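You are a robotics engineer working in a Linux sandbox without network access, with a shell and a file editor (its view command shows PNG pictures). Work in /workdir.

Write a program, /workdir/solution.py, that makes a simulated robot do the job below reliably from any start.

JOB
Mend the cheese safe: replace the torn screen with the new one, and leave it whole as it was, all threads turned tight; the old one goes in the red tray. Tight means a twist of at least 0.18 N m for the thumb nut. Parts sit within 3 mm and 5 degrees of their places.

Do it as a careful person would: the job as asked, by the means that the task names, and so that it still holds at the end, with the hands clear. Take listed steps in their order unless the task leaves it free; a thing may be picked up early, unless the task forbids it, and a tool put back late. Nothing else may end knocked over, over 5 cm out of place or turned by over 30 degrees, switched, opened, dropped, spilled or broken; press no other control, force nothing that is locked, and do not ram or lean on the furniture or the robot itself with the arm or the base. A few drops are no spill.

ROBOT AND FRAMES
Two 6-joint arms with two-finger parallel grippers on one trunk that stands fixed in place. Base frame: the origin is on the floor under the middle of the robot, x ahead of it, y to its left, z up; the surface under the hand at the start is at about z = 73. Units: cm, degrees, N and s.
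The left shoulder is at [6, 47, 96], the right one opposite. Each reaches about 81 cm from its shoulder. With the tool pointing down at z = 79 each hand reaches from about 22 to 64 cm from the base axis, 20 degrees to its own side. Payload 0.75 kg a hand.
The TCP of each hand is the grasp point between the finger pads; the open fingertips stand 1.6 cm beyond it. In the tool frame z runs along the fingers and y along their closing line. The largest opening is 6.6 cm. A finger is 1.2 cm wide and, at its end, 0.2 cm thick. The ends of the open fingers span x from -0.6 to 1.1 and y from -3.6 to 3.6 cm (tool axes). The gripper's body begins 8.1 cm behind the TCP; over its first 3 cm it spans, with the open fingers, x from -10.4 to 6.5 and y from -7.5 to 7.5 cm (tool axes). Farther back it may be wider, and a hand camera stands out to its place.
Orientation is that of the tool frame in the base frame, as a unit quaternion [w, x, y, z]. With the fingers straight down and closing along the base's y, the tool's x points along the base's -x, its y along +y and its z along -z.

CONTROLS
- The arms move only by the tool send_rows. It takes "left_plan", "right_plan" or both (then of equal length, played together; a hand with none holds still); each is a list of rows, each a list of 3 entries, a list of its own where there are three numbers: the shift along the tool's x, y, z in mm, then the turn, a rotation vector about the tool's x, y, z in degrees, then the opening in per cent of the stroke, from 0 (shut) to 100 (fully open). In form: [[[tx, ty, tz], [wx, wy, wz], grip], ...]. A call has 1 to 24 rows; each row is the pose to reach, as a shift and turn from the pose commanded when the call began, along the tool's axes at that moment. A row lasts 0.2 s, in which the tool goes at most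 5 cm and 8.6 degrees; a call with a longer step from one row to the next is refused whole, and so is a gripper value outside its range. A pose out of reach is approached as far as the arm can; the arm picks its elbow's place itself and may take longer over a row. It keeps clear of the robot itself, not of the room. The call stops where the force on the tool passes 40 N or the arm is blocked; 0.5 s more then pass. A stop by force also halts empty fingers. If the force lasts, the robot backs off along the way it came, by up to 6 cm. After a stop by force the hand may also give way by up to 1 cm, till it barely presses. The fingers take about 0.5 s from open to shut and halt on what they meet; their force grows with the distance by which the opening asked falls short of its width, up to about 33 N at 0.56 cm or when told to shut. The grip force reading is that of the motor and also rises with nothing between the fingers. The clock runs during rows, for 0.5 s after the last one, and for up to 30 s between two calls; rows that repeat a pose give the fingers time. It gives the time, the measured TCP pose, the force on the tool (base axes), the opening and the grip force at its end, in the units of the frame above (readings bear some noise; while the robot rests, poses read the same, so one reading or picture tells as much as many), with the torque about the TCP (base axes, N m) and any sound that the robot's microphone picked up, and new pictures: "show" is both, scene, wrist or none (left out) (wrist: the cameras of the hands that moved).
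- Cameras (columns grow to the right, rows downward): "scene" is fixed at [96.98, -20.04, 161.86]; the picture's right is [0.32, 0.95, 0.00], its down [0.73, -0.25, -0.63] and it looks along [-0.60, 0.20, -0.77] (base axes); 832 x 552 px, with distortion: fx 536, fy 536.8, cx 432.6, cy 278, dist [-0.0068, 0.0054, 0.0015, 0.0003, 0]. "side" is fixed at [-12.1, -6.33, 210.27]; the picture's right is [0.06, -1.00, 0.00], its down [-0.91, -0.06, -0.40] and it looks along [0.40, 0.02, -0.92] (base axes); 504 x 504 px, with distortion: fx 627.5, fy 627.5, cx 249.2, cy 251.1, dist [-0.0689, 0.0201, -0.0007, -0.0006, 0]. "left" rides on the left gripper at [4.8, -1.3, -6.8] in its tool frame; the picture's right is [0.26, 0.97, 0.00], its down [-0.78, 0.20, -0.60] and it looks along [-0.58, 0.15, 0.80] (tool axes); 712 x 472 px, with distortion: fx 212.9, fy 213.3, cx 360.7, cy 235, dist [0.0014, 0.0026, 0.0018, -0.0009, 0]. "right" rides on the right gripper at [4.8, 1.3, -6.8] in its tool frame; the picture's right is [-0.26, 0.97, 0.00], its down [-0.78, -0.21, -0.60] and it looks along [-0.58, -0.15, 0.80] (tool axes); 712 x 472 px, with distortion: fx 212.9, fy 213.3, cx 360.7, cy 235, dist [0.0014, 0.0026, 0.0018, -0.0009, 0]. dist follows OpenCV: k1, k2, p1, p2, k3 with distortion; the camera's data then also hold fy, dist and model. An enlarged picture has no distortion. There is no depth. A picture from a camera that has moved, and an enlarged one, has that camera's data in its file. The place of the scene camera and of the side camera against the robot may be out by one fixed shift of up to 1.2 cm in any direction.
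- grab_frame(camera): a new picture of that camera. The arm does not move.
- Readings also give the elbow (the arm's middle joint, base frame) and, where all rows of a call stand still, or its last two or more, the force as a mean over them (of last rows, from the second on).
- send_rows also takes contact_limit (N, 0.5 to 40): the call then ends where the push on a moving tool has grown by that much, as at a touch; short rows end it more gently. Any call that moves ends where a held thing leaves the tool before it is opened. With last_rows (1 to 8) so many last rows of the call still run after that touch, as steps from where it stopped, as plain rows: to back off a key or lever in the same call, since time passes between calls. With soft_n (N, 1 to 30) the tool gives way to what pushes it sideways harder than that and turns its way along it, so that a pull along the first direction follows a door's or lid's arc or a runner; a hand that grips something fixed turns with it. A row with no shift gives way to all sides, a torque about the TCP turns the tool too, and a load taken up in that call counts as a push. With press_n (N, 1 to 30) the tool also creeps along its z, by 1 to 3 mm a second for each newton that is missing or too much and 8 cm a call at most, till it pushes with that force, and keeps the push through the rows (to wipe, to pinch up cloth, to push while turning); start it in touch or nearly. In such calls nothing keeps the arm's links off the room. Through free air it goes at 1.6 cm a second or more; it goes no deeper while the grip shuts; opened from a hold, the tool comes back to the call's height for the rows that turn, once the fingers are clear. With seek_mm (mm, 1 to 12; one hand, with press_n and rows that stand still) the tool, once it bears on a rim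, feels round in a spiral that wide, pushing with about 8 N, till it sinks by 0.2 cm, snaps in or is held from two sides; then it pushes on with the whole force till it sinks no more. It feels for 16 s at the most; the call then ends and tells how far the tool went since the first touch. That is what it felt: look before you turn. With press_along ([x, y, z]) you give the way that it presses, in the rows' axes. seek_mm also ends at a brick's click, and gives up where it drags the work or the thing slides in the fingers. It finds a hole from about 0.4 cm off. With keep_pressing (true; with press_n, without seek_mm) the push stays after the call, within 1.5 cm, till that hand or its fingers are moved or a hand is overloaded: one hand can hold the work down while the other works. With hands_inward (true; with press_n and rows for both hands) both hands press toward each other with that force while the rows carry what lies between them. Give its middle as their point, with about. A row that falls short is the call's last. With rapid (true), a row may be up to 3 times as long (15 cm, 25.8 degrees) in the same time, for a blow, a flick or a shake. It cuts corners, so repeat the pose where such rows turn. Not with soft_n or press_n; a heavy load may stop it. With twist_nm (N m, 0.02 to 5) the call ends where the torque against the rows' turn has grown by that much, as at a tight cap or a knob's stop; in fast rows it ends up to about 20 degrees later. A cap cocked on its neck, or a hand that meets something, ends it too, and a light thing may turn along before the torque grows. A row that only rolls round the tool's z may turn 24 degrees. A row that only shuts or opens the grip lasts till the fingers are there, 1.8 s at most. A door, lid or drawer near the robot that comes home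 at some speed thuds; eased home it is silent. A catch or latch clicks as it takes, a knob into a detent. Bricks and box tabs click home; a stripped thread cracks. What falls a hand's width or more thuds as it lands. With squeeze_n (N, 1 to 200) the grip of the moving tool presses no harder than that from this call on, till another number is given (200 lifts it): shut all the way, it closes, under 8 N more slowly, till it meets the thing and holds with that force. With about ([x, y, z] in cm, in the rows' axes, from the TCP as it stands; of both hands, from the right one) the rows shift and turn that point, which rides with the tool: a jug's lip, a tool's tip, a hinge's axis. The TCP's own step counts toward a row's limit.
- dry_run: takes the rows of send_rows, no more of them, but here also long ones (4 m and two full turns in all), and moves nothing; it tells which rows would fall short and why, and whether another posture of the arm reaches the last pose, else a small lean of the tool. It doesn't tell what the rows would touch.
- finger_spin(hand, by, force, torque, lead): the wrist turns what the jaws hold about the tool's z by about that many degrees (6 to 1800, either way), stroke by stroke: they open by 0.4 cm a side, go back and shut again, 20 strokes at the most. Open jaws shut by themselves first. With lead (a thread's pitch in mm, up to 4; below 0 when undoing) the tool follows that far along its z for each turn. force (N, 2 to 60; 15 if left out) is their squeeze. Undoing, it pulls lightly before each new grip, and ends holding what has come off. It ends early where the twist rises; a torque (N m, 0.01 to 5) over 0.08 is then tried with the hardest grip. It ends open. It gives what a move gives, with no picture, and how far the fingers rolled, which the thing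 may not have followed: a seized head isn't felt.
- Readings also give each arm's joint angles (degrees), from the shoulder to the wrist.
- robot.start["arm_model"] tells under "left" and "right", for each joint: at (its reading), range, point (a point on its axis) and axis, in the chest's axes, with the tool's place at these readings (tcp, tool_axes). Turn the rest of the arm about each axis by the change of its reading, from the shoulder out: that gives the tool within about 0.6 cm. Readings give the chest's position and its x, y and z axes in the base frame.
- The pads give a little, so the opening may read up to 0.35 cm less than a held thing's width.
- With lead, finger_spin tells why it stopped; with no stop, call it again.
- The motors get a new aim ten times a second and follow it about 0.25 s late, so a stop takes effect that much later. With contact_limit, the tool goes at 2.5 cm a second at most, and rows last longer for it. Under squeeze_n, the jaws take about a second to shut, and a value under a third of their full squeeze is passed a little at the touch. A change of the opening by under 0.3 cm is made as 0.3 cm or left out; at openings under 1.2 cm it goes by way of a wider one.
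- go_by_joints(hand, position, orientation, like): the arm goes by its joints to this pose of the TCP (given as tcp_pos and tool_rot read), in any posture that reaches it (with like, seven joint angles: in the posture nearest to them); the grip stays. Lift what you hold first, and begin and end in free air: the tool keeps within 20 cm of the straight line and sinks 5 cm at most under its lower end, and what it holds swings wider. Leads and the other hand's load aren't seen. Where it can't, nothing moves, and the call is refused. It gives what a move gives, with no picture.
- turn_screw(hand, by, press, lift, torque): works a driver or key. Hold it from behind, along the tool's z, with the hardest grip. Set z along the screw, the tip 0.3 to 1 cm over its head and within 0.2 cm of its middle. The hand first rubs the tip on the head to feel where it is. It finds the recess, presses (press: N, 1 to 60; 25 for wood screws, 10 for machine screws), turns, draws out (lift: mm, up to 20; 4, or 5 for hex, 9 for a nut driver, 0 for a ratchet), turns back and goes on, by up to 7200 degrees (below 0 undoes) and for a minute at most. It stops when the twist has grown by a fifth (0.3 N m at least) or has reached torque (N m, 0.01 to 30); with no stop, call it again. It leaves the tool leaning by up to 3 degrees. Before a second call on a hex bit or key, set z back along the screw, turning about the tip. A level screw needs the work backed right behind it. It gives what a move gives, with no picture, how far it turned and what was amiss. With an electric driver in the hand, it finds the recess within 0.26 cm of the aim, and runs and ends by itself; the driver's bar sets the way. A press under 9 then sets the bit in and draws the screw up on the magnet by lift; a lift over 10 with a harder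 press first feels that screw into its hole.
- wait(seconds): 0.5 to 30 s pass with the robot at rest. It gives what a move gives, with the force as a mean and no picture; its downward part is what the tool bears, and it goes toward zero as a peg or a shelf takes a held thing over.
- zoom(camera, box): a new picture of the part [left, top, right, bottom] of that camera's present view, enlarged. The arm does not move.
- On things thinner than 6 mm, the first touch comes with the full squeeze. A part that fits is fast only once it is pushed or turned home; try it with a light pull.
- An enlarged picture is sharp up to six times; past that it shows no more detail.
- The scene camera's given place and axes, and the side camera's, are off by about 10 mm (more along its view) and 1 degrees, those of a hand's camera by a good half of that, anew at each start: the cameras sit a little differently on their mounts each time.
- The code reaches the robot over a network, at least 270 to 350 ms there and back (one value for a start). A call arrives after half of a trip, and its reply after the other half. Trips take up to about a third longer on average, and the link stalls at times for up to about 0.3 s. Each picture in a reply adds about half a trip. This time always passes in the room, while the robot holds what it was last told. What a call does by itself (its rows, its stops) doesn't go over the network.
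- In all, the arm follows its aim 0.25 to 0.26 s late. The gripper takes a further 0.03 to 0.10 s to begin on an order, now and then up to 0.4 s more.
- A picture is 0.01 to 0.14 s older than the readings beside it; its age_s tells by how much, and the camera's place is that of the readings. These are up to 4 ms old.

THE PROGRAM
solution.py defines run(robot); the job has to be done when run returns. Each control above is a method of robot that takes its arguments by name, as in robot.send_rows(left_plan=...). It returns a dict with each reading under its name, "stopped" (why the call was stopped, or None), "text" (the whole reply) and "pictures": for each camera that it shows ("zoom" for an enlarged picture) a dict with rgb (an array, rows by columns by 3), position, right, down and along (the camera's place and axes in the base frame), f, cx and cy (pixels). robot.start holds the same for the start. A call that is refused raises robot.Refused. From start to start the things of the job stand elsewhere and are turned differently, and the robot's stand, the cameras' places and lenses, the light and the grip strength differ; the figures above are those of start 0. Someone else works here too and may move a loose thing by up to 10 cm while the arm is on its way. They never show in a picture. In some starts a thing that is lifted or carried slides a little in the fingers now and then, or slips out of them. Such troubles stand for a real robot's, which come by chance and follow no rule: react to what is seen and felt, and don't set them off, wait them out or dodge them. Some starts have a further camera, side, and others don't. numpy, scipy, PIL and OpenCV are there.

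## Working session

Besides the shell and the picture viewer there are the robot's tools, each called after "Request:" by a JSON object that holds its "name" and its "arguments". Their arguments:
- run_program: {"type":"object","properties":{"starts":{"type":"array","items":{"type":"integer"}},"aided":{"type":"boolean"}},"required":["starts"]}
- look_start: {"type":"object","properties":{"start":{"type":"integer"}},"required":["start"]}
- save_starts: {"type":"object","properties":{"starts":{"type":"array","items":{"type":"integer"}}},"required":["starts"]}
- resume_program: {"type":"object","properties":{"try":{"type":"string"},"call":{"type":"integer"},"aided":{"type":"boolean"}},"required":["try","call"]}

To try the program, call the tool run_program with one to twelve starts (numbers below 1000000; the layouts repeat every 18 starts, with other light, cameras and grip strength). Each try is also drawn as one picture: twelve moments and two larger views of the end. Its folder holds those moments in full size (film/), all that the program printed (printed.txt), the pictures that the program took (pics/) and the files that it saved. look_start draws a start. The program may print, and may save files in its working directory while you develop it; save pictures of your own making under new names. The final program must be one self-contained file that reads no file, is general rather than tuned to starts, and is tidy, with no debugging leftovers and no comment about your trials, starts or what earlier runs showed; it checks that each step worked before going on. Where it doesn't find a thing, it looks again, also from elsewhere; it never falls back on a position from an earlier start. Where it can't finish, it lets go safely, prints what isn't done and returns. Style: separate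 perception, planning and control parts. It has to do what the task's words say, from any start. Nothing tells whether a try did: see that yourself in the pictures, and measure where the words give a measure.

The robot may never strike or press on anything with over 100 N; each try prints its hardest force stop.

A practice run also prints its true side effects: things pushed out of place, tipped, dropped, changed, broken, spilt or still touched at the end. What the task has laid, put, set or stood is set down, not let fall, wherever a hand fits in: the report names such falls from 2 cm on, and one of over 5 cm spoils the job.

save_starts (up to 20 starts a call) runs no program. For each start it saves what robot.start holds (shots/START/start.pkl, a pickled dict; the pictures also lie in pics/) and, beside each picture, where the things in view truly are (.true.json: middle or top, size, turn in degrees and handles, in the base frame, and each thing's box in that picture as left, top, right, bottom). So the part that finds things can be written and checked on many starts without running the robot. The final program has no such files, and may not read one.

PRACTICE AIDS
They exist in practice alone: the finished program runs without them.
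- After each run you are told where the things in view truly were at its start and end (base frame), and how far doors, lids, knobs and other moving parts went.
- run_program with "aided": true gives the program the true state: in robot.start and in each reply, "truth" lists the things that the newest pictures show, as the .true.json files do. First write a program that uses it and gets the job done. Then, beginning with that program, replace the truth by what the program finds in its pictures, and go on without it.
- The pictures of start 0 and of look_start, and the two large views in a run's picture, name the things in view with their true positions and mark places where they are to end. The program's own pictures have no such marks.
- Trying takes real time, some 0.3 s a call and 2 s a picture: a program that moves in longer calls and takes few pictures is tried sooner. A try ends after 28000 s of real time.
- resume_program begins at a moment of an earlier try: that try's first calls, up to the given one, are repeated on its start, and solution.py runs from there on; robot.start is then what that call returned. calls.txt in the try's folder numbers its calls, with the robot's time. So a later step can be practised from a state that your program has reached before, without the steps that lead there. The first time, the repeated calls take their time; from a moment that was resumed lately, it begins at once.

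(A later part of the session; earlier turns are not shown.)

```bash
cd /workdir; cat src/e_search.py src/f_plan.py
```

```text
# ======================================================================== perception: searching the table

GRID = np.stack(np.meshgrid(np.arange(0.0, 101), np.arange(-85.0, 86), indexing="ij"), -1)


def cells_at(height):
    return np.dstack([GRID, np.full(GRID.shape[:2], height)])


def seen_from_above(picture, camera, height):
    """A picture's colours over the grid at some height; black where it shows nothing."""
    points = apply(inv(camera), cells_at(height))
    pixels = picture.project(points)
    return picture.colours(pixels) * (picture.inside(pixels, 1) & (points[..., 2] > 2))[..., None]


def tint(rgb):
    return (rgb + 3) / (rgb.sum(-1, keepdims=True) + 9)


class Survey:
    """A picture laid over the table, for finding things by their colours and for finding free room."""

    def __init__(self, world, picture, sought=None):
        self.picture, self.camera = picture, world.pose(picture.camera + " camera")
        self.height = world.pose("table")[2, 3]
        self.known = [part for name, thing in world.things.items() if thing.shape.solids and world.root(name) != sought
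                      for part in moved(thing.shape.bulk, world.pose(name))]
        middle = seen_from_above(picture, self.camera, self.height)[40:80, 45:125].reshape(-1, 3)
        middle = middle[~is_black(middle)]
        self.table = np.median(middle, 0) if len(middle) > 200 else np.zeros(3)

    def is_table(self, rgb):
        shade = rgb.sum(-1) / (self.table.sum() + 1)
        return (norm(tint(rgb) - tint(self.table), axis=-1) < 0.022) & (shade > 0.45) & (shade < 1.6)

    def mask(self, colour, height):
        """Where the grid shows a colour at some height, apart from the things that are known."""
        rgb = seen_from_above(self.picture, self.camera, self.height + height)
        if colour == "pale":
            shown = is_white(rgb) & ~self.is_table(rgb)
        else:
            shown = self.is_table(rgb) if colour == "table" else COLOURS[colour](rgb)
        shown[shown] = ~hidden(self.known, self.camera[:3, 3], cells_at(self.height + height)[shown])
        return np.float32(shown)

    def best_place(self, shape, allowed, level):
        """The score and the place, at some level over the table, at which a thing's marks fit best."""
        masks = {key: self.mask(key[0], level + key[1]) for key in {(colour, z) for _, _, z, colour, _ in shape.marks}}
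        masks = {key: np.pad(cv2.GaussianBlur(mask, (0, 0), 0.6), 16) for key, mask in masks.items()}
        found = []
        for yaw in range(-90, 90, 5):
            score = np.zeros(GRID.shape[:2], np.float32)
            for x, y, z, colour, weight in shape.marks:
                row, column = np.round(rot_z(yaw)[:2, :2] @ (x, y) + 16).astype(int)
                score += weight * masks[colour, z][row:row + len(score), column:column + score.shape[1]]
            cell = np.unravel_index(np.argmax(score * allowed), score.shape)
            found.append((float(score[cell]), frame(rot_z(yaw), (*GRID[cell], level))))
        return max(found, key=lambda place: place[0])


def likely_places(surveys, shape, areas):
    """Where the pictures show a thing in the areas given for some levels, the place with the most support first."""
    found = [survey.best_place(shape, area, level) for survey in surveys for level, area in areas.items()]

    def support(place):
        return place[0] ** 3 + sum(score ** 3 for score, pose in found if norm(pose[:3, 3] - place[1][:3, 3]) < 6)

    places = []
    for score, pose in sorted(found, key=support, reverse=True):
        if score > 0.25 and all(norm(pose[:3, 3] - other[:3, 3]) > 5 for other in places):
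            places.append(pose)
    return places


def near(point, distance):
    return norm(GRID - point[:2], axis=-1) < distance


def bare_table(surveys):
    """For each cell of the grid, how far it is from the nearest one not seen to be bare table."""
    bare = np.uint8(np.max([survey.mask("table", 0) for survey in surveys], 0))
    bare = cv2.morphologyEx(bare, cv2.MORPH_CLOSE, np.ones((2, 2), np.uint8))
    return cv2.distanceTransform(np.pad(bare, 1), cv2.DIST_L2, 5)[1:-1, 1:-1]


def inland(bare):
    """For each cell of the grid, how far it is from the table's edge."""
    top = cv2.fillConvexPoly(np.zeros(bare.shape, np.uint8), cv2.convexHull(cv2.findNonZero(np.uint8(bare > 2.5))), 1)
    return cv2.distanceTransform(np.pad(top, 1), cv2.DIST_L2, 5)[1:-1, 1:-1]


def tear_area(world, picture, slot):
    """How much of a tear's red-brown rim a picture shows in the mesh of one of the safe's slots, in square cm."""
    cells = np.stack(np.meshgrid(0, np.arange(-4.8, 4.9, 0.1), np.arange(2.0, 11, 0.1)), -1)[:, 0]
    pixels = picture.project(apply(world.within(picture.camera + " camera", "safe") @ SLOTS[slot], cells))
    r, g, b = np.moveaxis(picture.colours(pixels), -1, 0)
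    rusty = np.uint8((r > 1.22 * g) & (g > 1.04 * b) & (r > 30) & picture.inside(pixels))
    return 0.01 * cv2.morphologyEx(rusty, cv2.MORPH_TOPHAT, np.ones((11, 11), np.uint8)).sum()


# ======================================================================== planning

class Bulk:
    """Placed solids, merged for quick distance tests."""

    def __init__(self, placed):
        pairs = [(pose, solid) for pose, solids in placed for solid in solids]
        self.points = np.vstack([apply(pose, solid.wire) for pose, solid in pairs]).astype(np.float32)
        most = max(len(solid.planes) for _, solid in pairs)
        self.planes = np.stack([np.resize(solid.planes, (most, 4)) @ inv(pose) for pose, solid in pairs], 1)

    def distance(self, pose, points):
        """A lower bound on the distance to points that are given in a frame at `pose`."""
        planes = (self.planes @ pose).astype(np.float32)
        return float((planes[..., :3] @ points.T + planes[..., 3:]).max(0).min())

    def gap(self, pose, other):
        """How far this bulk, put at `pose`, stays from another."""
        return min(other.distance(pose, self.points), self.distance(inv(pose), other.points))


def upright_grip(height, deep, yaw, lean):
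    """A hand's pose on an upright part: the pads at `height`, the fingertips `deep` below that."""
    aside, corner = abs(lean) / 140, 0.78 if lean > 0 else -0.23
    reach = (deep - (corner - aside) * np.sin(np.radians(lean))) / np.cos(np.radians(lean))
    return frame(pointing(yaw, lean), (0, 0, height)) @ shift(-aside, 0, reach - FINGER_END)


def nut_grip(yaw, lean, raised=0.0):
    return upright_grip(NUT_MIDDLE, 0.7 + np.clip(raised, 0, 0.3), yaw, lean)


def lying_nut_grip(nut, yaw, lean):
    """A hand's pose on a nut, however that lies."""
    return shift(*apply(nut, (0, 0, NUT_MIDDLE))) @ upright_grip(0, 0.6 if tilt(nut) < 135 else 0.35, yaw, lean)


def knob_grip(yaw, lean):
    return upright_grip(KNOB_MIDDLE, 1.1, yaw, lean)


def bar_grip(along, lean, roll):
    """A hand's pose on a screen's top bar."""
    return frame(pointing(90, lean) @ rot_z(roll), (0, along, SCREEN_TALL - 0.75)) @ shift(z=1.25 - FINGER_END)


def flat_grip(bar, yaw, lean):
    """A hand's pose across one of the four bars of a screen that lies on its back."""
    middle = (SCREEN_TALL / 2 if bar % 2 else SCREEN_HALF) - SCREEN_BAR / 2
    return inv(ON_ITS_BACK) @ frame(rot_z(90 * bar)) @ shift(y=middle) @ upright_grip(0.5, 0.3, yaw, lean)


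def by_its_faces(grip):
    """Whether a grip on a screen pinches its thickness."""
    return abs(grip[0, 1]) > 0.9


SIDE_GRIPS = [frame(rot([90 * way, 0, 0]), (0, 0, SCREEN_TALL / 2)) @ shift(z=SCREEN_HALF - SCREEN_TALL)
              @ bar_grip(0, 0, roll) for way in (-1, 1) for roll in (0, 180)]


# How a part is felt into place: the two ends that have to enter, how far they are swept across and along the line
# between them, how far the first is drawn in along that line, how much higher the second is held meanwhile, and how
# far off in x and y an end may seem that truly is in. A nut's two ends are as good as one.
Fitting = namedtuple("Fitting", "ends across along inset rake slack")
NUT_FITTING = Fitting(np.array([(0, y, 0) for y in span(0.01)]), 0.27, 0.27, 0, 0, (0.45, 0.45))
ROOF_FITTING = Fitting(np.array([(*stud[:2, 3], 0) for stud in STUDS]), 0.28, 0.28, 0, 1.1, (0.7, 0.7))
SCREEN_FITTING = Fitting(np.array([(0, y, 0) for y in span(SCREEN_HALF)]), 0.35, 0, 0.22, 1.1, (0.33, 0.55))


def with_ends(fitting, offsets):
    """The pose that shifts a part's two ends by the given offsets."""
    half = fitting.ends[0]
    return frame(rot(np.degrees(np.cross(half, offsets[0] - offsets[1])) / (2 * half @ half)), np.mean(offsets, 0))


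def sweep(fitting, lead, entered, height, count):
    """Row by row, the offsets of a part's ends while the leading end, or after it the other, is swept at a height.

    The sweeps begin at another side each time, and grow wider when many have been needed.
    """
    along = fitting.ends[lead] / norm(fitting.ends[lead])
    across, rows = np.cross(along, UP), np.minimum(np.arange(1, 23), 20)[:, None]
    swell = np.minimum(1, 1.2 * np.sin(rows * np.pi / 20))
    x, y = np.clip(count / 12 + 0.6, 1, 1.6) * swell * [wave(0.8 * rows + 2.1 * count) for wave in (np.sin, np.cos)]
    if entered:
        both = (0.6 * fitting.along * y + 0.8 * fitting.inset * np.minimum(1, 2 * swell)) * along
        ends = [both - 0.6 * UP, both + 1.15 * fitting.across * x * across + height * UP]
    else:
        both = fitting.across * x * across + (fitting.along * y - fitting.inset) * along + height * UP
        ends = [both, both + fitting.rake * UP]
    return np.roll(np.stack(ends, 1), lead, 1)


def raised(pose, *heights):
    return [shift(z=height) @ pose for height in heights]


def longest_run(flags):
    """The slice of the longest run of true values."""
    edges = np.flatnonzero(np.diff(np.r_[0, flags, 0].astype(int))).reshape(-1, 2)
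    return slice(*max(edges, key=np.ptp, default=(0, 0)))


Strokes = namedtuple("Strokes", "side lean yaws helper")
# Where a screen stands: the poses that it may have, its lift, what is around it, and the reach that is to be spared.
Stand = namedtuple("Stand", "poses lift around spare")


class Planner:
    """Chooses grips, places and routes that the arms can reach without meeting anything."""
    REACH, LIFT = 59.3, 3.6

    def __init__(self, world):
        self.world = world
        self.bare, self.setbacks = None, 0

    def bearing(self, side, point):
        return heading(point - self.world.arms[side].shoulder)

    def by_distance(self, point):
        """The arms, the nearer one first."""
        return sorted(self.world.arms, key=lambda side: norm(point - self.world.arms[side].shoulder))

    def posture(self, side, pose, spare=0.0):
        """The joint angles for a pose, or None where the arm cannot take it well, with some reach to spare."""
        arm = self.world.arms[side]
        if not 22 < arm.stretch(pose) < self.REACH - spare:
            return None
        joints = arm.posture(pose)
        within = (joints > arm.limits[:, 0] + 8) & (joints < arm.limits[:, 1] - 8)
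        return joints if within.all() and joints[4] > 18 and abs(joints[3]) < 100 else None

    def reaches(self, side, poses, spare=0.0):
        """Whether an arm can go through the poses without turning its wrist round."""
        postures = []
        for pose in poses:
            postures.append(self.posture(side, pose, spare))
            if postures[-1] is None or abs(postures[-1] - postures[0]).max() > 120:
                return False
        return True

    def body(self, side):
        """A hand with what it holds, in its tool frame."""
        world = self.world
        return Bulk([(world.within(side, name), world.shape(name).bulk) for name in [side, *world.held(side)]])

    def room(self, side, without=()):
        """All that a hand must keep clear of."""
        world = self.world
        names = {*world.things, *world.arms} - {side, *world.held(side), *without}
        return Bulk([(np.eye(4), [ROBOT_BEAM])] + [(world.pose(name), world.shape(name).bulk) for name in names])

    def fits(self, side, poses, body, room, margin):
        return self.reaches(side, poses) and all(body.gap(pose, room) > margin for pose in poses)

    # -------------------------------------------------------------------- routes and views

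    def overhead(self, side, pose, height):
        """A pose raised to some height, and drawn in towards the shoulder as far as that takes."""
        inward = rot_z(self.bearing(side, pose[:3, 3])) @ (-1, 0, 0)
        pose = shift(z=max(height - pose[2, 3], 0)) @ pose
        for _ in range(20):
            if self.world.arms[side].stretch(pose) < self.REACH - 0.5:
                break
            pose = shift(*inward) @ pose
        return pose

    def swung(self, side, pose, spare, most):
        """A pose, swung about the pads' closing line as far as it takes to bring it within reach."""
        poses = (pose @ PADS @ frame(rot([0, way * angle, 0])) @ inv(PADS) for angle in range(most) for way in (-1, 1))
        return next((each for each in poses if self.world.arms[side].stretch(each) < self.REACH - spare), pose)

    def joint_path(self, side, stops):
        arm = self.world.arms[side]
        path = []
        for a, b in zip(stops, stops[1:]):
            first, last = arm.inverse(a), arm.inverse(b)
            count = int(max(abs(last - first).max() / 6, norm(b[:3, 3] - a[:3, 3]) / 3)) + 1
            path += [arm.forward(joints) for joints in np.linspace(first, last, count + 1)[1:]]
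        return path

    def route(self, side, target, margin=3.0):
        """Poses from where a hand is to `target`: directly if that is clear, else by a detour, or None."""
        start, body, room = self.world.pose(side), self.body(side), self.room(side)
        arm, ends = self.world.arms[side], [(pose[:3, 3], body.gap(pose, room)) for pose in (start, target)]

        def shortfall(pose):
            wanted = min(margin, *(gap - 0.2 + 0.15 * norm(pose[:3, 3] - point) for point, gap in ends))
            return (wanted - body.gap(pose, room)) / max(wanted, 0.3)

        out, back = (self.overhead(side, pose @ shift(z=-9), 0) for pose in (start, target))
        detours = [[], [back], [out], [out, back]]
        for height in (97, 102, 107, 112, 117):
            up, over = self.overhead(side, start, height), self.overhead(side, target, height)
            detours += [[up], [over], [up, over]]
        detours += [[first, self.rest(side), last] for first, last in product((out, up), (back, over))]
        tried = []
        for detour in detours:
            if not all(arm.manages(stop, arm.posture(stop) - (0, 0, 0, 0, 4, 0)) for stop in detour):
                continue
            path = self.joint_path(side, [start, *detour, target])
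            tried.append((max(map(shortfall, path)), path))
            if tried[-1][0] <= 0:
                break
        worst, path = min(tried, key=lambda entry: entry[0])
        return path if worst < 0.55 else None
< truncated lines 309-327 >
...elf.route(side, pose)
            if path:
                return path
        return None

    # -------------------------------------------------------------------- nuts and roof

    def strokes(self, nut):
        """Which hand turns a nut, how it leans, through which headings, and where the other holds the roof."""
        best = max((self.strokes_by(side, nut) for side in OTHER), key=lambda plan: len(plan.yaws) - plan.lean / 8)
        if len(best.yaws) < 6:
            raise Trouble(f"neither hand has room to turn {nut}")
        return best

    def strokes_by(self, side, nut):
        place, body = shift(*self.world.pose(nut)[:3, 3]), Bulk([(np.eye(4), hand(4.0).bulk)])
        safe, room = Bulk([(self.world.pose("safe"), ROOFED_SAFE.bulk)]), self.room(side, (nut, "safe", *OTHER))

        def clear(pose):
            return self.reaches(side, raised(pose, 0, 1)) and body.gap(pose, safe) > 0.3 and body.gap(pose, room) > 1.5

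        yaws = self.bearing(side, place[:3, 3]) + np.arange(-150, 151, 4)
        sweeps = {lean: yaws[longest_run([clear(place @ nut_grip(yaw, lean)) for yaw in yaws])] for lean in range(0, 43, 6)}
        lean = max(sweeps, key=lambda lean: len(sweeps[lean]) - lean / 6)
        yaws, best = sweeps[lean], Strokes(side, lean, [], None)
        for helper in self.steadying(OTHER[side], place[:3, 3]):
            other = Bulk([(helper, hand(0.0).bulk)])
            free = yaws[longest_run([body.gap(place @ nut_grip(yaw, lean), other) > 2.2 for yaw in yaws])]
            if len(free) > 1.1 * len(best.yaws):
                best = Strokes(side, lean, free, helper)
            if len(best.yaws) >= 0.9 * len(yaws):
                break
        return best

    def steadying(self, side, away_from):
        """Poses in which shut fingers touch the roof, those far from a point first."""
        body, room = Bulk([(np.eye(4), hand(0.0).bulk)]), self.room(side, OTHER)
        points = sorted(apply(self.world.pose("safe"), ring(6.8, ROOF_TOP)), key=lambda point: -norm(point - away_from))
        for point, lean, swing in product(points[:11], (45, 58, 30), (0, -30, 30)):
            pose = frame(pointing(self.bearing(side, point) + swing, lean), point) @ shift(-0.78, 0, -FINGER_END)
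            if self.reaches(side, raised(pose, -1, 4)) and body.gap(shift(z=0.8) @ pose, room) > 0.7:
                yield pose

    def upright_hold(self, grip, name, goal, without=()):
        """An arm, its grip's yaw and lean for lifting a round part, and the place that `goal` finds for that grip.

        Returns None if there is no such grip.
        """
        place, body = self.world.pose(name), Bulk([(np.eye(4), hand(4.5).bulk)])
        rooms = {side: self.room(side, (name, self.world.root(name), "table", *OTHER, *without)) for side in OTHER}
        swings = [*np.roll((0, -25, 25), self.setbacks), -50, 50, -75, 75]
        for spare, lean, side, swing in product((3, 1.5, 0), range(0, 43, 6), self.by_distance(place[:3, 3]), swings):
            yaw = self.bearing(side, place[:3, 3]) + swing
            poses = raised(unturned(place) @ grip(yaw, lean), 0, self.LIFT)
            if self.reaches(side, poses, spare) and self.fits(side, poses, body, rooms[side], 1.5):
                found = goal(side, inv(place) @ poses[0], spare)
                if found is not None:
                    return side, yaw, lean, found
        return None

    def righting(self, nut):
        """How to take up a nut that lies awkwardly and leave it handy, as near upright as one turn of the hand can.

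        Returns an arm, its grip's yaw and lean, and the place.
        """
        pose, body, options = self.world.pose(nut), Bulk([(np.eye(4), hand(3.8).bulk)]), []
        if 20 < tilt(pose) < 160:
            ways = [(heading(pose[:3, 2]), tilt(pose)), (heading(pose[:3, 2]) + 180, -tilt(pose))]
        else:
            ways = list(product(range(0, 360, 20), (180, -180) if tilt(pose) > 90 else (0,)))
        for side in OTHER:
            room = self.room(side, (nut, *OTHER))
            for (yaw, slant), lean in product(ways, range(-30, 49, 6)):
                taking, last = lying_nut_grip(pose, yaw, lean), np.clip(lean + slant, -30, 48)
                if self.reaches(side, raised(taking, 0, self.LIFT)):
                    gap = min(body.gap(each, room) for each in raised(taking, 0, self.LIFT))
                    cost = max(abs(slant + lean - last), 10) + (abs(lean) + abs(last)) / 30
                    options += [(cost - 3 * min(body.gap(shift(z=1) @ taking, room), 1), side, yaw, lean, last)] * (gap > 0)
        for _, side, yaw, lean, last in sorted(options)[:30]:
            rest = resting(NUT.solids, rot([0, lean - last, 0]) @ rot_z(-yaw) @ pose[:3, :3])
            place = self.parking(side, nut, inv(pose) @ lying_nut_grip(pose, yaw, lean), rest)
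            if place is not None:
                return side, yaw, lean, place
        raise Trouble(f"neither hand can take the {nut}")

    def setting(self, side, grip, places, lift, without, spare):
        """The first of some places at which a hand can put down what it holds by `grip`."""
        body, room = Bulk([(np.eye(4), hand(4.5).bulk)]), self.room(side, (*without, OTHER[side]))
        return next((place for place in places if self.reaches(side, raised(place @ grip, lift), spare)
                     and self.fits(side, raised(place @ grip, 0, lift), body, room, 0.25)), None)

    def spots(self, side, facing, half):
        """Places on the bare table for a square of some half width: first those handy, inland and near the safe."""
        offsets = GRID - self.world.arms[side].shoulder[:2]
        bearings, reach = np.degrees(np.arctan2(offsets[..., 1], offsets[..., 0])), norm(offsets, axis=-1)
        merit = np.minimum(inland(self.bare), 14) / 4 - norm(GRID - self.world.pose("safe")[:2, 3], axis=-1) / 10
        merit -= abs(reach - 44) / 12 + np.maximum(reach - 55, 0) / 2
        bare, spots = np.pad(self.bare, 20), []
        for yaw in range(0, 360, 15):
            cells = np.round(apply(frame(rot_z(yaw)), ring(half, 0, 6) + ring(half / 2, 0))[:, :2] + 20).astype(int)
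            free = np.min([bare[x:x + len(GRID), y:y + GRID.shape[1]] for x, y in cells], 0)
            swing = wrap(yaw + facing - bearings)
            score = merit + np.minimum(free, 5) - abs(swing) / 50
            usable = (free > 1.9) & (abs(swing) < 80) & (reach < 75)
            spots += [(score[x, y], *GRID[x, y], yaw) for x, y in np.argwhere(usable) if x % 2 == y % 2 == 0]
        return [frame(rot_z(yaw), (x, y, 0)) for _, x, y, yaw in sorted(spots, reverse=True)]

    def parking(self, side, name, grip, rest=np.eye(4)):
        """A place on the bare table for a thing that is held by `grip`, or None. A wide thing may overhang a little."""
        half = extent(self.world.shape(name))[0]
        body = Bulk([(rest, self.world.shape(name).bulk), (rest @ grip, hand(4.5).bulk)])
        room = self.room(side, (name, "table", OTHER[side]))
        for share, margin in ((1, 3), (0.8, 2.5), (0.65, 1.8)):
            for spot in self.spots(side, heading((rest @ grip)[:3, 1]) - 90, share * half):
                place = self.world.pose("table") @ spot
                if self.reaches(side, raised(place @ rest @ grip, 0, 8)) and body.gap(place, room) > margin:
                    return place @ rest
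        return None

    # -------------------------------------------------------------------- screens

    def screen_hold(self, side, stands):
        """The plainest grip on a screen's top bar with which an arm can lift it out of each of some stands, or None."""
        body, found = Bulk([(np.eye(4), hand(2.5).bulk)]), []
        grips = product(np.arange(-4, 4.1, 1), range(-60, 61, 5), (0, 180))
        for cost, *way in sorted((4 * abs(along) + abs(lean), along, lean, roll) for along, lean, roll in grips):
            if found and cost > found[0][0]:
                break
            grip = bar_grip(*way)
            poses = [self.pose_in(side, stand, grip, body) for stand in stands]
            if all(pose is not None for pose in poses):
                twist = max(abs(self.posture(side, pose @ grip)[5]) for pose in poses)
                found = sorted(found + [(cost + twist / 12, grip)], key=lambda entry: entry[0])
        return found[0][1] if found else None

    def pose_in(self, side, stand, grip, body):
        """The first of a stand's poses that an arm manages with a screen in some grip."""
        return next((pose for pose in stand.poses if self.reaches(side, raised(pose @ grip, stand.lift, 0), stand.spare)
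                     and body.gap(pose @ grip, stand.around) > 0.5), None)

    def slot_stand(self, slot, turns=(0,), short=0.0, spare=0.0):
        """One of the safe's slots as a stand, in which the screen is held `short` of its seat."""
        safe, others = self.world.pose("safe"), ("safe", "torn screen", "new screen", *OTHER)
        screens = [part for other in range(4) if other != slot for part in moved(SCREEN.bulk, SLOTS[other])]
        around = Bulk([(safe, SAFE_FRAME + screens)] + [(self.world.pose(name), self.world.shape(name).bulk)
                                                        for name in self.world.things if name not in others])
        poses = [safe @ SLOTS[slot] @ frame(rot_z(turn), (0, 0, short)) for turn in turns]
        return Stand(poses, SCREEN_LIFT - short, around, spare)

    def entry_stands(self, slot):
        """Ways of putting a screen into a slot, the easiest first."""
        for short, spare in ((0, 2.7), (0, 1.5), (0.7, 2.7), (0, 0.5), (0.7, 0.5), (1.4, 1.5), (1.4, 0), (2.5, 0)):
            yield self.slot_stand(slot, (0, 180), short, spare)

    def entry_hold(self, slot, name):
        """An arm and a grip that can put a screen into a slot, and take it from the holder if it stands there."""
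        pose = self.world.pose(name)
        for stand, side in product(self.entry_stands(slot), self.by_distance(pose[:3, 3])):
            holder = [Stand([pose], 3, self.room(side, (name, OTHER[side])), 0)] * (self.world.root(name) == "holder")
            grip = self.screen_hold(side, holder + [stand])
            if grip is not None:
                return side, grip
        raise Trouble("neither hand can bring the new screen to the safe")

    def entry(self, slot, side, grip):
        """The pose on the safe down to which an arm can slide a screen that it holds by `grip`, or None."""
        body = Bulk([(np.eye(4), hand(2.5).bulk)])
        if by_its_faces(grip) and grip[2, 3] > SCREEN_TALL - 2:
            for stand in self.entry_stands(slot):
                pose = self.pose_in(side, stand._replace(spare=stand.spare - 0.4), grip, body)
                if pose is not None:
                    return inv(self.world.pose("safe")) @ pose
        return None

    def flat_hold(self, name):
        """An arm and a grip for lifting a screen that lies on its back."""
        pose, body = self.world.pose(name), Bulk([(np.eye(4), hand(3.0).bulk)])
        rooms = {side: self.room(side, (name, "table", *OTHER)) for side in OTHER}
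        for margin, lean, side, bar, yaw in product((2, 0.1), range(0, 37, 6), self.by_distance(pose[:3, 3]),
                                                    np.roll(range(4), self.setbacks), (0, 180)):
            poses = raised(pose @ flat_grip(bar, yaw, lean), 0.3, self.LIFT, 7)
            if self.fits(side, poses, body, rooms[side], margin):
                return side, flat_grip(bar, yaw, lean)
        raise Trouble(f"neither hand can take the {name}")

    def handover(self, giver, grip, grips):
        """A screen's pose between the hands, and the one of some grips in which the other hand takes it there."""
        taker, body = OTHER[giver], Bulk([(np.eye(4), hand(4.0).bulk)])
        loaded, room = self.body(giver), self.room(giver, OTHER)
        grips = [each for each in grips if body.gap(each, Bulk([(grip, hand(4.0).bulk)])) > 2]
        turns = [way * turn for turn in (45, 30, 60, 90, 135, 120, 150, 0, 180) for way in (1, -1)]
        for pitch, x, y, z, turn, yaw in product((0, 40, -40, 90, -90), (36, 42, 30), (0, -6, 6), (105, 109), turns,
                                                 (0, 180)):
            screen = frame(rot([0, pitch, 0]) @ rot_z(yaw) @ rot([turn, 0, 0]), (x, y, z)) @ shift(z=-SCREEN_TALL / 2)
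            if self.fits(giver, [screen @ grip, screen @ grip @ shift(z=-5)], loaded, room, 3):
                for each in grips:
                    taking = screen @ each
                    if (self.fits(taker, [taking, taking @ shift(z=-7)], body, room, 3)
                            and abs(self.posture(taker, taking)[5]) < 100):
                        return screen, each
        raise Trouble("the hands cannot pass the screen to each other")

    def laying(self, side, grip):
        """How a hand that holds a screen by its side lays it in the tray.

        Returns the poses that bring the screen's far edge in and stand it on the tray's floor, and those in which
        the open hand lets the near edge down on its lower finger and draws that finger out.
        """
        tray, body = self.world.pose("tray"), Bulk([(np.eye(4), hand(4.0).bulk)])
        room, length = self.room(side, ("tray", "table", OTHER[side])), 2 * SCREEN_HALF
        askew = min((inv(plain) @ grip for plain in SIDE_GRIPS), key=lambda pose: norm(turn_of(pose)))
        facing = self.bearing(side, tray[:3, 3]) - heading(tray[:3, 0])
        ways = sorted(range(0, 360, 90), key=lambda way: abs(wrap(way - facing)))
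        far = (0, 0, length - 2 + FINGER_END)
        for share, way, slope, roll in product((1, 0.6, 0.2), ways, (55, 50, 60, 45, 65), (90, -90)):
            hinge = tray @ frame(rot_z(way)) @ shift(TRAY_INSIDE - 0.6, 0, TRAY_FLOOR)

            def leaning(angle, gap):
                edge = hinge @ frame(rot([0, angle, 0])) @ shift(-length) @ frame(rot([0, -angle, 0]))
                return edge @ frame(pointing(0, 90 - slope)) @ shift(-gap / 2, 0, 2 - FINGER_END) @ frame(rot_z(roll))

            def backed(pose, back, up):
                return shift(*hinge[:3, :3] @ (-back, 0, up)) @ pose

            standing = leaning(slope, SCREEN_THICK) @ frame(rot(share * turn_of(askew)), far)
            standing = standing @ shift(*-apply(inv(askew), far))
            entry = [backed(standing, *step) for step in ((1.5, 5), (1.5, 0.8), (0, 0.6), (0, -0.1))]
            lowest = np.degrees(np.arcsin((0.4 + 2 * np.sin(np.radians(slope))) / length))
            path = [leaning(angle, 4.0) for angle in np.linspace(slope - 7, lowest, 14)]
            path += [backed(path[-1], 0.25 * step, 0.04 * step) for step in range(1, 7)]
            path += [path[-1] @ shift(z=-depth) for depth in (0.5, 1.5, 3, 5, 7)]
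            if self.fits(side, entry + path[::4], body, room, 2):
                return entry, path
        raise Trouble(f"the {side} hand cannot reach into the tray")
```

```bash
cd /workdir; cat src/g_control.py src/h_crew.py
```

```text
# ======================================================================== control

class Stopped(Trouble):
    """The robot ended a move early."""


class Arm:
    """Takes one hand to true poses, making up for its joints' offsets, sag and friction.

    A joint comes to rest at its aim, plus its sag, less what it sticks. The sag, the sticking and the pose that
    the robot takes as commanded are only roughly known, and are learnt from every move through free air.
    """
    STICK = np.array([0.2, 0.7, 0.48, 0.11, 0.1, 0.26])
    SAG_DOUBT = np.full(6, 0.22)

    def __init__(self, robot, world, side):
        self.robot, self.world, self.side, self.kinematics = robot, world, side, world.arms[side]
        self.habits, self.grip, self.loaded, self.partner = Belief(), 100.0, False, None
        self.habits.reset("sag", self.SAG_DOUBT)
        self.habits.reset("stick", 0.2 * self.STICK)
        self.take_in(robot.start)
        self.guess_command()

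    def take_in(self, reply):
        self.reply = reply
        joints = self.reading("joint angles")[Kinematics.JOINTS]
        self.world.moved_to(self.side, self.kinematics.refined(joints, self.reading("tcp_pos")))
        self.world.openings[self.side] = self.opening

    def reading(self, name):
        return np.array(self.reply[f"{self.side}_{name}"])

    @property
    def pose(self):
        return self.world.pose(self.side)

    @property
    def joints(self):
        return self.world.joints[self.side]

    @property
    def opening(self):
        return float(self.reading("opening"))

    @property
    def empty(self):
        return self.opening < 0.15

    @property
    def twist(self):
        """The torque that the wrist's last joint bears, with its friction."""
        return -float(self.reading("wrist_torque") @ self.pose[:3, 2])

    @property
    def stick(self):
        return self.STICK + self.habits.of("stick")

    def guess_command(self):
        """Begin anew from the readings, where the robot has moved the commanded pose by itself."""
        self.command, self.way = self.kinematics.forward(self.joints - self.kinematics.sag(self.joints)), np.zeros(6)
        self.pivot = shift(*self.command[:3, 3])
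        self.habits.reset("command", (0.4, 0.4, 0.6, 0.6, 0.6, 0.6))

    def learn(self, travel):
        keep = np.full(6, np.exp(-abs(travel).max() / 12))
        self.habits.fade("sag", keep, self.SAG_DOUBT)
        self.habits.fade("stick", keep ** 0.25, 0.2 * self.STICK)
        self.habits.loosen("command", np.full(6, 0.015))
        tool, jacobian = self.kinematics.jacobian(self.joints)
        levers = np.eye(6)
        levers[:3, 3:] = np.radians(np.cross(np.eye(3), tool[:3, 3] - self.pivot[:3, 3])).T
        sag = self.kinematics.sag(self.joints) + self.habits.of("sag")
        miss = self.joints - (self.kinematics.inverse(self.command) + sag - self.way * self.stick)
        noise = np.where((abs(travel) > 0.03) & (abs(self.way) > 0.9), 0.18, 0.1 + 3 * self.STICK)
        self.habits.measure(np.hstack([np.eye(6), -np.diag(self.way), np.linalg.solve(jacobian, levers)]), miss, noise)
        self.command = self.pivot @ nudge(self.habits.of("command")) @ inv(self.pivot) @ self.command
        self.habits.mean[self.habits.slots["command"]] = 0

    def send(self, commands, grips=None, free=True, **options):
        """Play commanded poses as rows. `free` tells that the hand touches nothing fixed."""
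        grips, before = [self.grip] * len(commands) if grips is None else grips, self.joints
        for first in range(0, len(commands), 24):
            batch = list(zip(commands, grips))[first:first + 24]
            steps = [step_of(inv(self.command) @ command) for command, _ in batch]
            rows = [[(10 * step[:3]).tolist(), step[3:].tolist(), float(grip)] for step, (_, grip) in zip(steps, batch)]
            try:
                self.take_in(self.robot.send_rows(**{self.side + "_plan": rows}, **options))
            except self.robot.Refused as refusal:
                raise Trouble(f"the robot refused a move: {refusal}") from refusal
            self.command, self.grip = batch[-1]
            if self.reply["stopped"]:
                self.partner.take_in(self.reply)
                for arm in (self, self.partner):
                    arm.guess_command()
                raise Stopped(f"the {self.side} arm {self.reply['stopped']}")
            if self.loaded and self.empty:
                raise Stopped(f"the {self.side} hand has lost what it held")
        if free and abs(self.joints - before).max() > 0.1:
            self.learn(self.joints - before)

    def joints_for(self, pose):
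        """The readings that the joints give when the hand truly is at `pose`."""
        return self.kinematics.inverse(pose) - self.world.offsets(self.side)

    def rows_to(self, last, command, widest=8.4):
        step = step_of(inv(last) @ command)
        count = int(max(norm(step[:3]) / 4.8, norm(step[3:]) / widest)) + 1
        return [blend(last, command, (row + 1) / count) for row in range(count)]

    def commands_for(self, poses, widest=8.4):
        """The commands that take the hand through true poses, each joint led by what it sticks."""
        commands, joints = [self.command], self.joints
        for pose in poses:
            ahead = self.joints_for(pose)
            if not self.kinematics.manages(pose, ahead):
                raise Trouble(f"the {self.side} arm cannot take the pose that is needed")
            self.way, joints = np.clip(self.way + 8 * (ahead - joints), -1, 1), ahead
            sag = self.kinematics.sag(ahead) + self.habits.of("sag") * np.exp(-abs(ahead - self.joints).max() / 12)
            commands += self.rows_to(commands[-1], self.kinematics.forward(ahead - sag + self.way * self.stick), widest)
        return commands[1:]

    def follow(self, poses, **options):
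        """Go through poses, easing into the last one."""
        before = poses[-2] if len(poses) > 1 else self.pose
        if norm(step_of(inv(before) @ poses[-1]) / (1, 1, 1, 3, 3, 3)) > 0.8:
            poses = poses[:-1] + [blend(before, poses[-1], share) for share in (0.55, 0.88, 1)]
        self.send(self.commands_for(poses), **options)

    def go(self, pose, pace=2.0, **options):
        """A straight move, at `pace` cm a row at the most."""
        start = self.pose
        step = step_of(inv(start) @ pose)
        count = int(max(norm(step[:3]) / pace, norm(step[3:]) / 6.8)) + 1
        self.follow([blend(start, pose, (row + 1) / count) for row in range(count)], **options)

    def rise(self, height, pace=2.0, **options):
        self.go(shift(z=height) @ self.pose, pace, **options)

    def draw_up(self, height, pace):
        """Lift something out of its seat, making up for its weight."""
        target = shift(z=height) @ self.pose
        self.go(target, pace, free=False)
        self.settle(target, 0.3, 0.25)

    def settle(self, pose, across=0.07, upright=0.15, rounds=5):
        """Correct what friction has left of a move through free air."""
        for _ in range(rounds):
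            error = pose[:3, 3] - self.pose[:3, 3]
            if norm(error[:2]) < across and abs(error[2]) < upright and norm(turn_of(pose @ inv(self.pose))) < 0.7:
                break
            short = self.joints_for(pose) - self.joints
            short *= abs(short) > 0.05
            way = np.where(short, np.sign(short), self.way)
            aim = self.kinematics.inverse(self.command) + 0.9 * short + 0.8 * (way - self.way) * self.stick
            self.way = way
            self.send(self.rows_to(self.command, self.kinematics.forward(aim)), free=False)

    def make_up(self, aim, borne=0.0):
        """Lead the next moves by most of what the hand has missed a pose by, but for the height that it is borne up."""
        miss = self.joints - self.joints_for(shift(z=borne) @ aim)
        self.habits.mean[self.habits.slots["sag"]] += 0.7 * np.clip(miss, -1.5, 1.5)

    def open_to(self, opening):
        grip, self.loaded = min(100.0, 100 * opening / WIDEST), False
        if abs(grip - self.grip) > 1:
            self.send([self.command], [grip], free=False)

    def shut(self):
        self.send([self.command] * 3, [0.0] * 3, free=False)


class Moved(Trouble):
    """A thing is not where it was last seen."""

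    def __init__(self, name):
        super().__init__(f"the {name} is not where it was")
        self.name = name


def on_table(across, turn):
    """The spread of a pose that is free only in the table's plane."""
    return across, across, 0, 0, 0, turn


class Crew:
    """Both arms with their eyes: getting about, finding things, taking them and putting them down."""
    AWAY = shift(z=-100)
    DRAGGED = (1.3, 1.3, 1.3, 8, 8, 8)

    def __init__(self, robot):
        self.robot, self.world = robot, World(robot.start)
        self.plan = Planner(self.world)
        self.arms = {side: Arm(robot, self.world, side) for side in OTHER}
        self.watchers = []

    def look(self, camera):
        return self.world.picture(camera, self.robot.grab_frame(camera=camera)["pictures"][camera])

    def travel(self, side, pose):
        if norm(step_of(inv(pose) @ self.arms[side].pose) / (1, 1, 1, 4, 4, 4)) > 1.5:
            path = self.plan.route(side, pose)
            if path is None:
                raise Trouble(f"there is no clear way for the {side} arm")
            self.arms[side].follow(path)

    def retire(self, *sides):
        for side in sides or OTHER:
            self.travel(side, self.plan.rest(side))

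    def withdraw(self, side):
        """Let go of anything that is not being carried, and draw the hand up clear of everything."""
        arm = self.arms[side]
        if not arm.loaded and arm.grip == 0 and not arm.empty:
            arm.open_to(arm.opening + 1.5)
        way = self.plan.way_out(side)
        if norm(way[:3, 3] - arm.pose[:3, 3]) > 1:
            arm.go(way, 0.7, free=False)

    def regard(self, side, target, distance, **ways):
        """Point a hand's camera at a place. Returns its picture, or None if the arm cannot get there."""
        path = self.plan.view(side, target, distance, **ways)
        if path is None:
            return None
        self.arms[side].follow(path)
        return self.look(side)

    # -------------------------------------------------------------------- finding things

    def survey(self, swing=0):
        """Pictures of the whole table from all cameras."""
        for side in OTHER:
            self.travel(side, self.plan.rest(side, swing))
        return [Survey(self.world, self.look(camera)) for camera in self.world.cameras]

    def find(self, name, shape, spread=on_table(2, 5), area=GRID[..., 0] > 18):
        """Search the table for a thing, and make sure of it from close by."""
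        world = self.world
        world.put(name, "table", self.AWAY, np.zeros(6), shape)
        for other, thing in world.things.items():
            if thing.shape is shape and world.pose(other)[2, 3] > 0:
                area = area & ~near(world.pose(other)[:3, 3], 2.5)
        for swing in (0, 25, -25):
            tried = []
            for place in likely_places(self.survey(swing), shape, area):
                if all(norm(place[:2, 3] - other[:2, 3]) > 5 for other in tried):
                    tried.append(place)
                    world.put(name, "table", place, spread)
                    if self.inspect(name, spread, area):
                        return
                    world.put(name, "table", self.AWAY, np.zeros(6))
        raise Trouble(f"the {name} was not found")

    def views(self, name):
        """Pictures of a thing from close by, from two sides."""
        world, (half, height) = self.world, extent(self.world.shape(name))
        side = min(self.plan.by_distance(world.pose(name)[:3, 3]), key=lambda side: self.arms[side].loaded)
        self.retire(OTHER[side])
        for swing in (0, 40):
            middle = apply(world.pose(name), (0, 0, 0.85 * height))
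            bearings = [self.plan.bearing(side, middle) + turn for turn in (swing, -swing, 0)]
            yield self.regard(side, middle, 8 + half, bearings=bearings)

    def inspect(self, name, spread, area):
        """Whether a thing that a survey has shown is truly there."""
        world = self.world
        for index, picture in enumerate(self.views(name)):
            if picture and index == 0:
                around = area & near(world.pose(name)[:3, 3], 12)
                world.put(name, "table", Survey(world, picture).best_place(world.shape(name), around)[1], spread)
                if picture.camera not in world.gains:
                    world.balance(picture)
            if not picture or not world.observe(picture, name, search=True):
                return False
        return True

    def confirm(self, picture, name):
        """Make sure that a thing is where it should be, and learn from it and from what it stands on."""
        world, root = self.world, self.world.root(name)
        for slack, search in ((on_table(0.12, 0.8), False), (on_table(0.8, 4), True)):
            world.belief.loosen(root, np.multiply(slack, world.belief.spread(root) > 0))
            fits = [world.observe(picture, each, search=search) for each in dict.fromkeys((root, name))]
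            if fits[-1] or (search and root == "safe" and fits[0] and fits[0].count > 80):
                return
        raise Moved(root)

    # -------------------------------------------------------------------- taking and putting

    def approach(self, side, name, grip, opening):
        """Bring an open hand down round a thing. `grip` gives the hand's pose from the thing's."""
        arm = self.arms[side]

        def target(height=0.0):
            return shift(z=height) @ grip(self.world.pose(name))

        arm.open_to(opening)
        self.travel(side, self.plan.overhead(side, target(), target(7)[2, 3]))
        self.confirm(self.look(side), name)
        arm.go(target(2.8), 1.5)
        self.confirm(self.look(side), name)
        arm.go(target(), 0.7)
        self.confirm(self.look(side), name)
        arm.settle(target(), 0.15, 0.15, 3)

    def grasp(self, side, name, width):
        arm = self.arms[side]
        arm.shut()
        NOTE("grasp", name, side, arm.opening, arm.reading("grip_force"))
        if not width - 0.45 < arm.opening < width + 0.25:
            arm.open_to(width + 2)
            raise Moved(self.world.root(name))
        arm.loaded = True
        self.world.hold(name, side, self.world.within(side, name), (0.15, 0.2, 0.15, 1.5, 1.5, 1.5))
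        self.world.observe(self.look(side), name)
        self.world.belief.loosen(side + " play", World.JOINT_PLAY)

    def feel(self, side, name):
        """See how a held thing lies in the hand, a screen also from afar. Returns the hand's picture."""
        cameras = [side] + ["scene"] * (self.world.shape(name) is SCREEN)
        pictures = [self.look(camera) for camera in cameras]
        self.world.track_held(name, pictures)
        return pictures[0]

    def holding(self, side, name, place):
        """The hand's pose that puts what it holds at `place`."""
        return place @ self.world.within(name, side)

    def set_down(self, side, name, place, opening):
        arm, world = self.arms[side], self.world
        NOTE("park", name, place[:3, 3])
        self.travel(side, shift(z=6) @ self.holding(side, name, place))
        self.feel(side, name)
        arm.go(shift(z=1.2) @ self.holding(side, name, place), 1.2)
        self.feel(side, name)
        arm.go(shift(z=-0.15) @ self.holding(side, name, place), 0.3, free=False)
        place = levelled(world.within("table", name))
        arm.open_to(opening)
        world.put(name, "table", shift(z=-place[2, 3]) @ place, on_table(0.3, 2 * (world.shape(name) is not NUT)))
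        arm.rise(6, 1.0)
        self.confirm(self.look(side), name)

    # -------------------------------------------------------------------- fitting things into the safe

    def watch(self, side, name):
        """See how a held thing stands on the safe, and return its pose there."""
        world, pictures = self.world, [self.look(camera) for camera in (side, *self.watchers)]
        for picture in pictures[:-1]:
            world.observe(picture, "safe")
        self.confirm(pictures[-1], "safe")
        world.track_held(name, pictures)
        for picture in pictures * (name + " stud" in world.things):
            world.observe(picture, name + " stud")
        return world.within("safe", name)

    def over_safe(self, side, name, place, height=0.0):
        """The hand's pose that puts what it holds at some height over a place on the safe."""
        return shift(z=height) @ self.holding(side, name, self.world.pose("safe") @ place)

    def present(self, side, name, place, outside=0.0):
        """Bring a held thing over a place on the safe, and the other hand to where it can look on."""
        world, watcher, half = self.world, OTHER[side], max(extent(self.world.shape(name))[0], 4)
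        beside = shift(*outside * place[:2, 3] / max(norm(place[:2, 3]), 1)) @ place
        above, self.watchers = self.over_safe(side, name, beside), []
        self.travel(side, self.plan.overhead(side, above, above[2, 3] + 3))
        self.feel(side, name)
        for swing in (-35, 35):
            middle = (world.pose("safe") @ place)[:3, 3] - (0, 0, 0.4 * half)
            bearings = [self.plan.bearing(watcher, middle) + turn for turn in (swing, swing / 2, 0)]
            path = self.plan.view(watcher, middle, 9 + 1.2 * half, bearings, (60, 50, 40))
            if path:
                self.arms[watcher].follow(path)
                self.watchers = [watcher]
                self.watch(side, name)
        for stop in (beside, place)[not outside:]:
            self.arms[side].go(self.over_safe(side, name, stop, 1.4), 0.6)
            self.watch(side, name)

    def coax(self, side, name, places):
        """Take a held thing through poses on the safe. Returns the hand's last aim."""
        poses = [self.over_safe(side, name, place) for place in places]
        self.arms[side].send(self.arms[side].commands_for(poses), free=False)
        return poses[-1]

    def fit_in(self, side, name, mouth, fitting):
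        """Feel a held part into the mouth of its place, one end after the other, each in ever lower sweeps."""
        def offsets():
            return apply(inv(mouth) @ self.world.within("safe", name), fitting.ends) - fitting.ends

        def within_reach(end):
            tilted = mouth @ with_ends(fitting, sweep(fitting, end, False, 0.6, 0)[-1])
            return self.plan.reaches(side, [self.over_safe(side, name, tilted)], spare=-0.4)

        heights, lead, entered, level = (0.6, 0.3, -0.1, -0.35, -0.55), self.plan.setbacks % 2, False, 0
        stood = self.world.pose("safe")
        for count in range(35):
            lead = next((end for end in (lead, 1 - lead) if entered or within_reach(end)), None)
            if lead is None:
                raise Trouble(f"the {name} lies too far askew in the hand")
            aims, first = sweep(fitting, lead, entered, heights[level], 2.1 * count), offsets()
            first[:, 2] = np.maximum(first[:, 2], aims[0, :, 2])
            aim = self.coax(side, name, [mouth @ with_ends(fitting, ends) for ends in (first, first, *aims)])
            self.watch(side, name)
            height = offsets()[(lead + entered) % 2, 2]
            NOTE("felt", name, lead, entered, heights[level], (offsets() - aims[-1]).ravel())
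            self.arms[side].make_up(aim, max(height - heights[level], 0) * (-0.28 < height < 0.25))
            NOTE("ends", offsets().ravel())
            low, astray = offsets()[:, 2] < -0.28, (abs(offsets()[:, :2]) > fitting.slack).any(1)
            inside = low & ~astray
            if inside.all():
                return
            if abs(offsets()).max() > 2.6 or norm(step_of(inv(stood) @ self.world.pose("safe")) / self.DRAGGED) > 1:
                break
            if inside.any() != entered or (low & astray).any():
                entered, level = inside.any(), int(not (low & astray).any())
            else:
                level = (level + 1) % len(heights)
                lead = lead if level else 1 - lead
            lead = int(inside.argmax()) if entered else lead
        raise Trouble(f"the {name} would not go into its place")

    def push_home(self, side, name, seat):
        """Slide a part that has entered its place down to its seat, in stages."""
        height = (inv(seat) @ self.world.within("safe", name))[2, 3]
        stages = np.linspace(height, -0.3, int(height / 3.2) + 2)
        for top, bottom in zip(stages, stages[1:]):
            self.coax(side, name, raised(seat, *np.linspace(top, bottom, 10)[1:]))
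            found = inv(seat) @ self.watch(side, name)
            NOTE("pushed", bottom, step_of(found), self.arms[side].reading("force"))
            if found[2, 3] > max(bottom + 0.9, 0.35):
                raise Trouble(f"the {name} has jammed")
```

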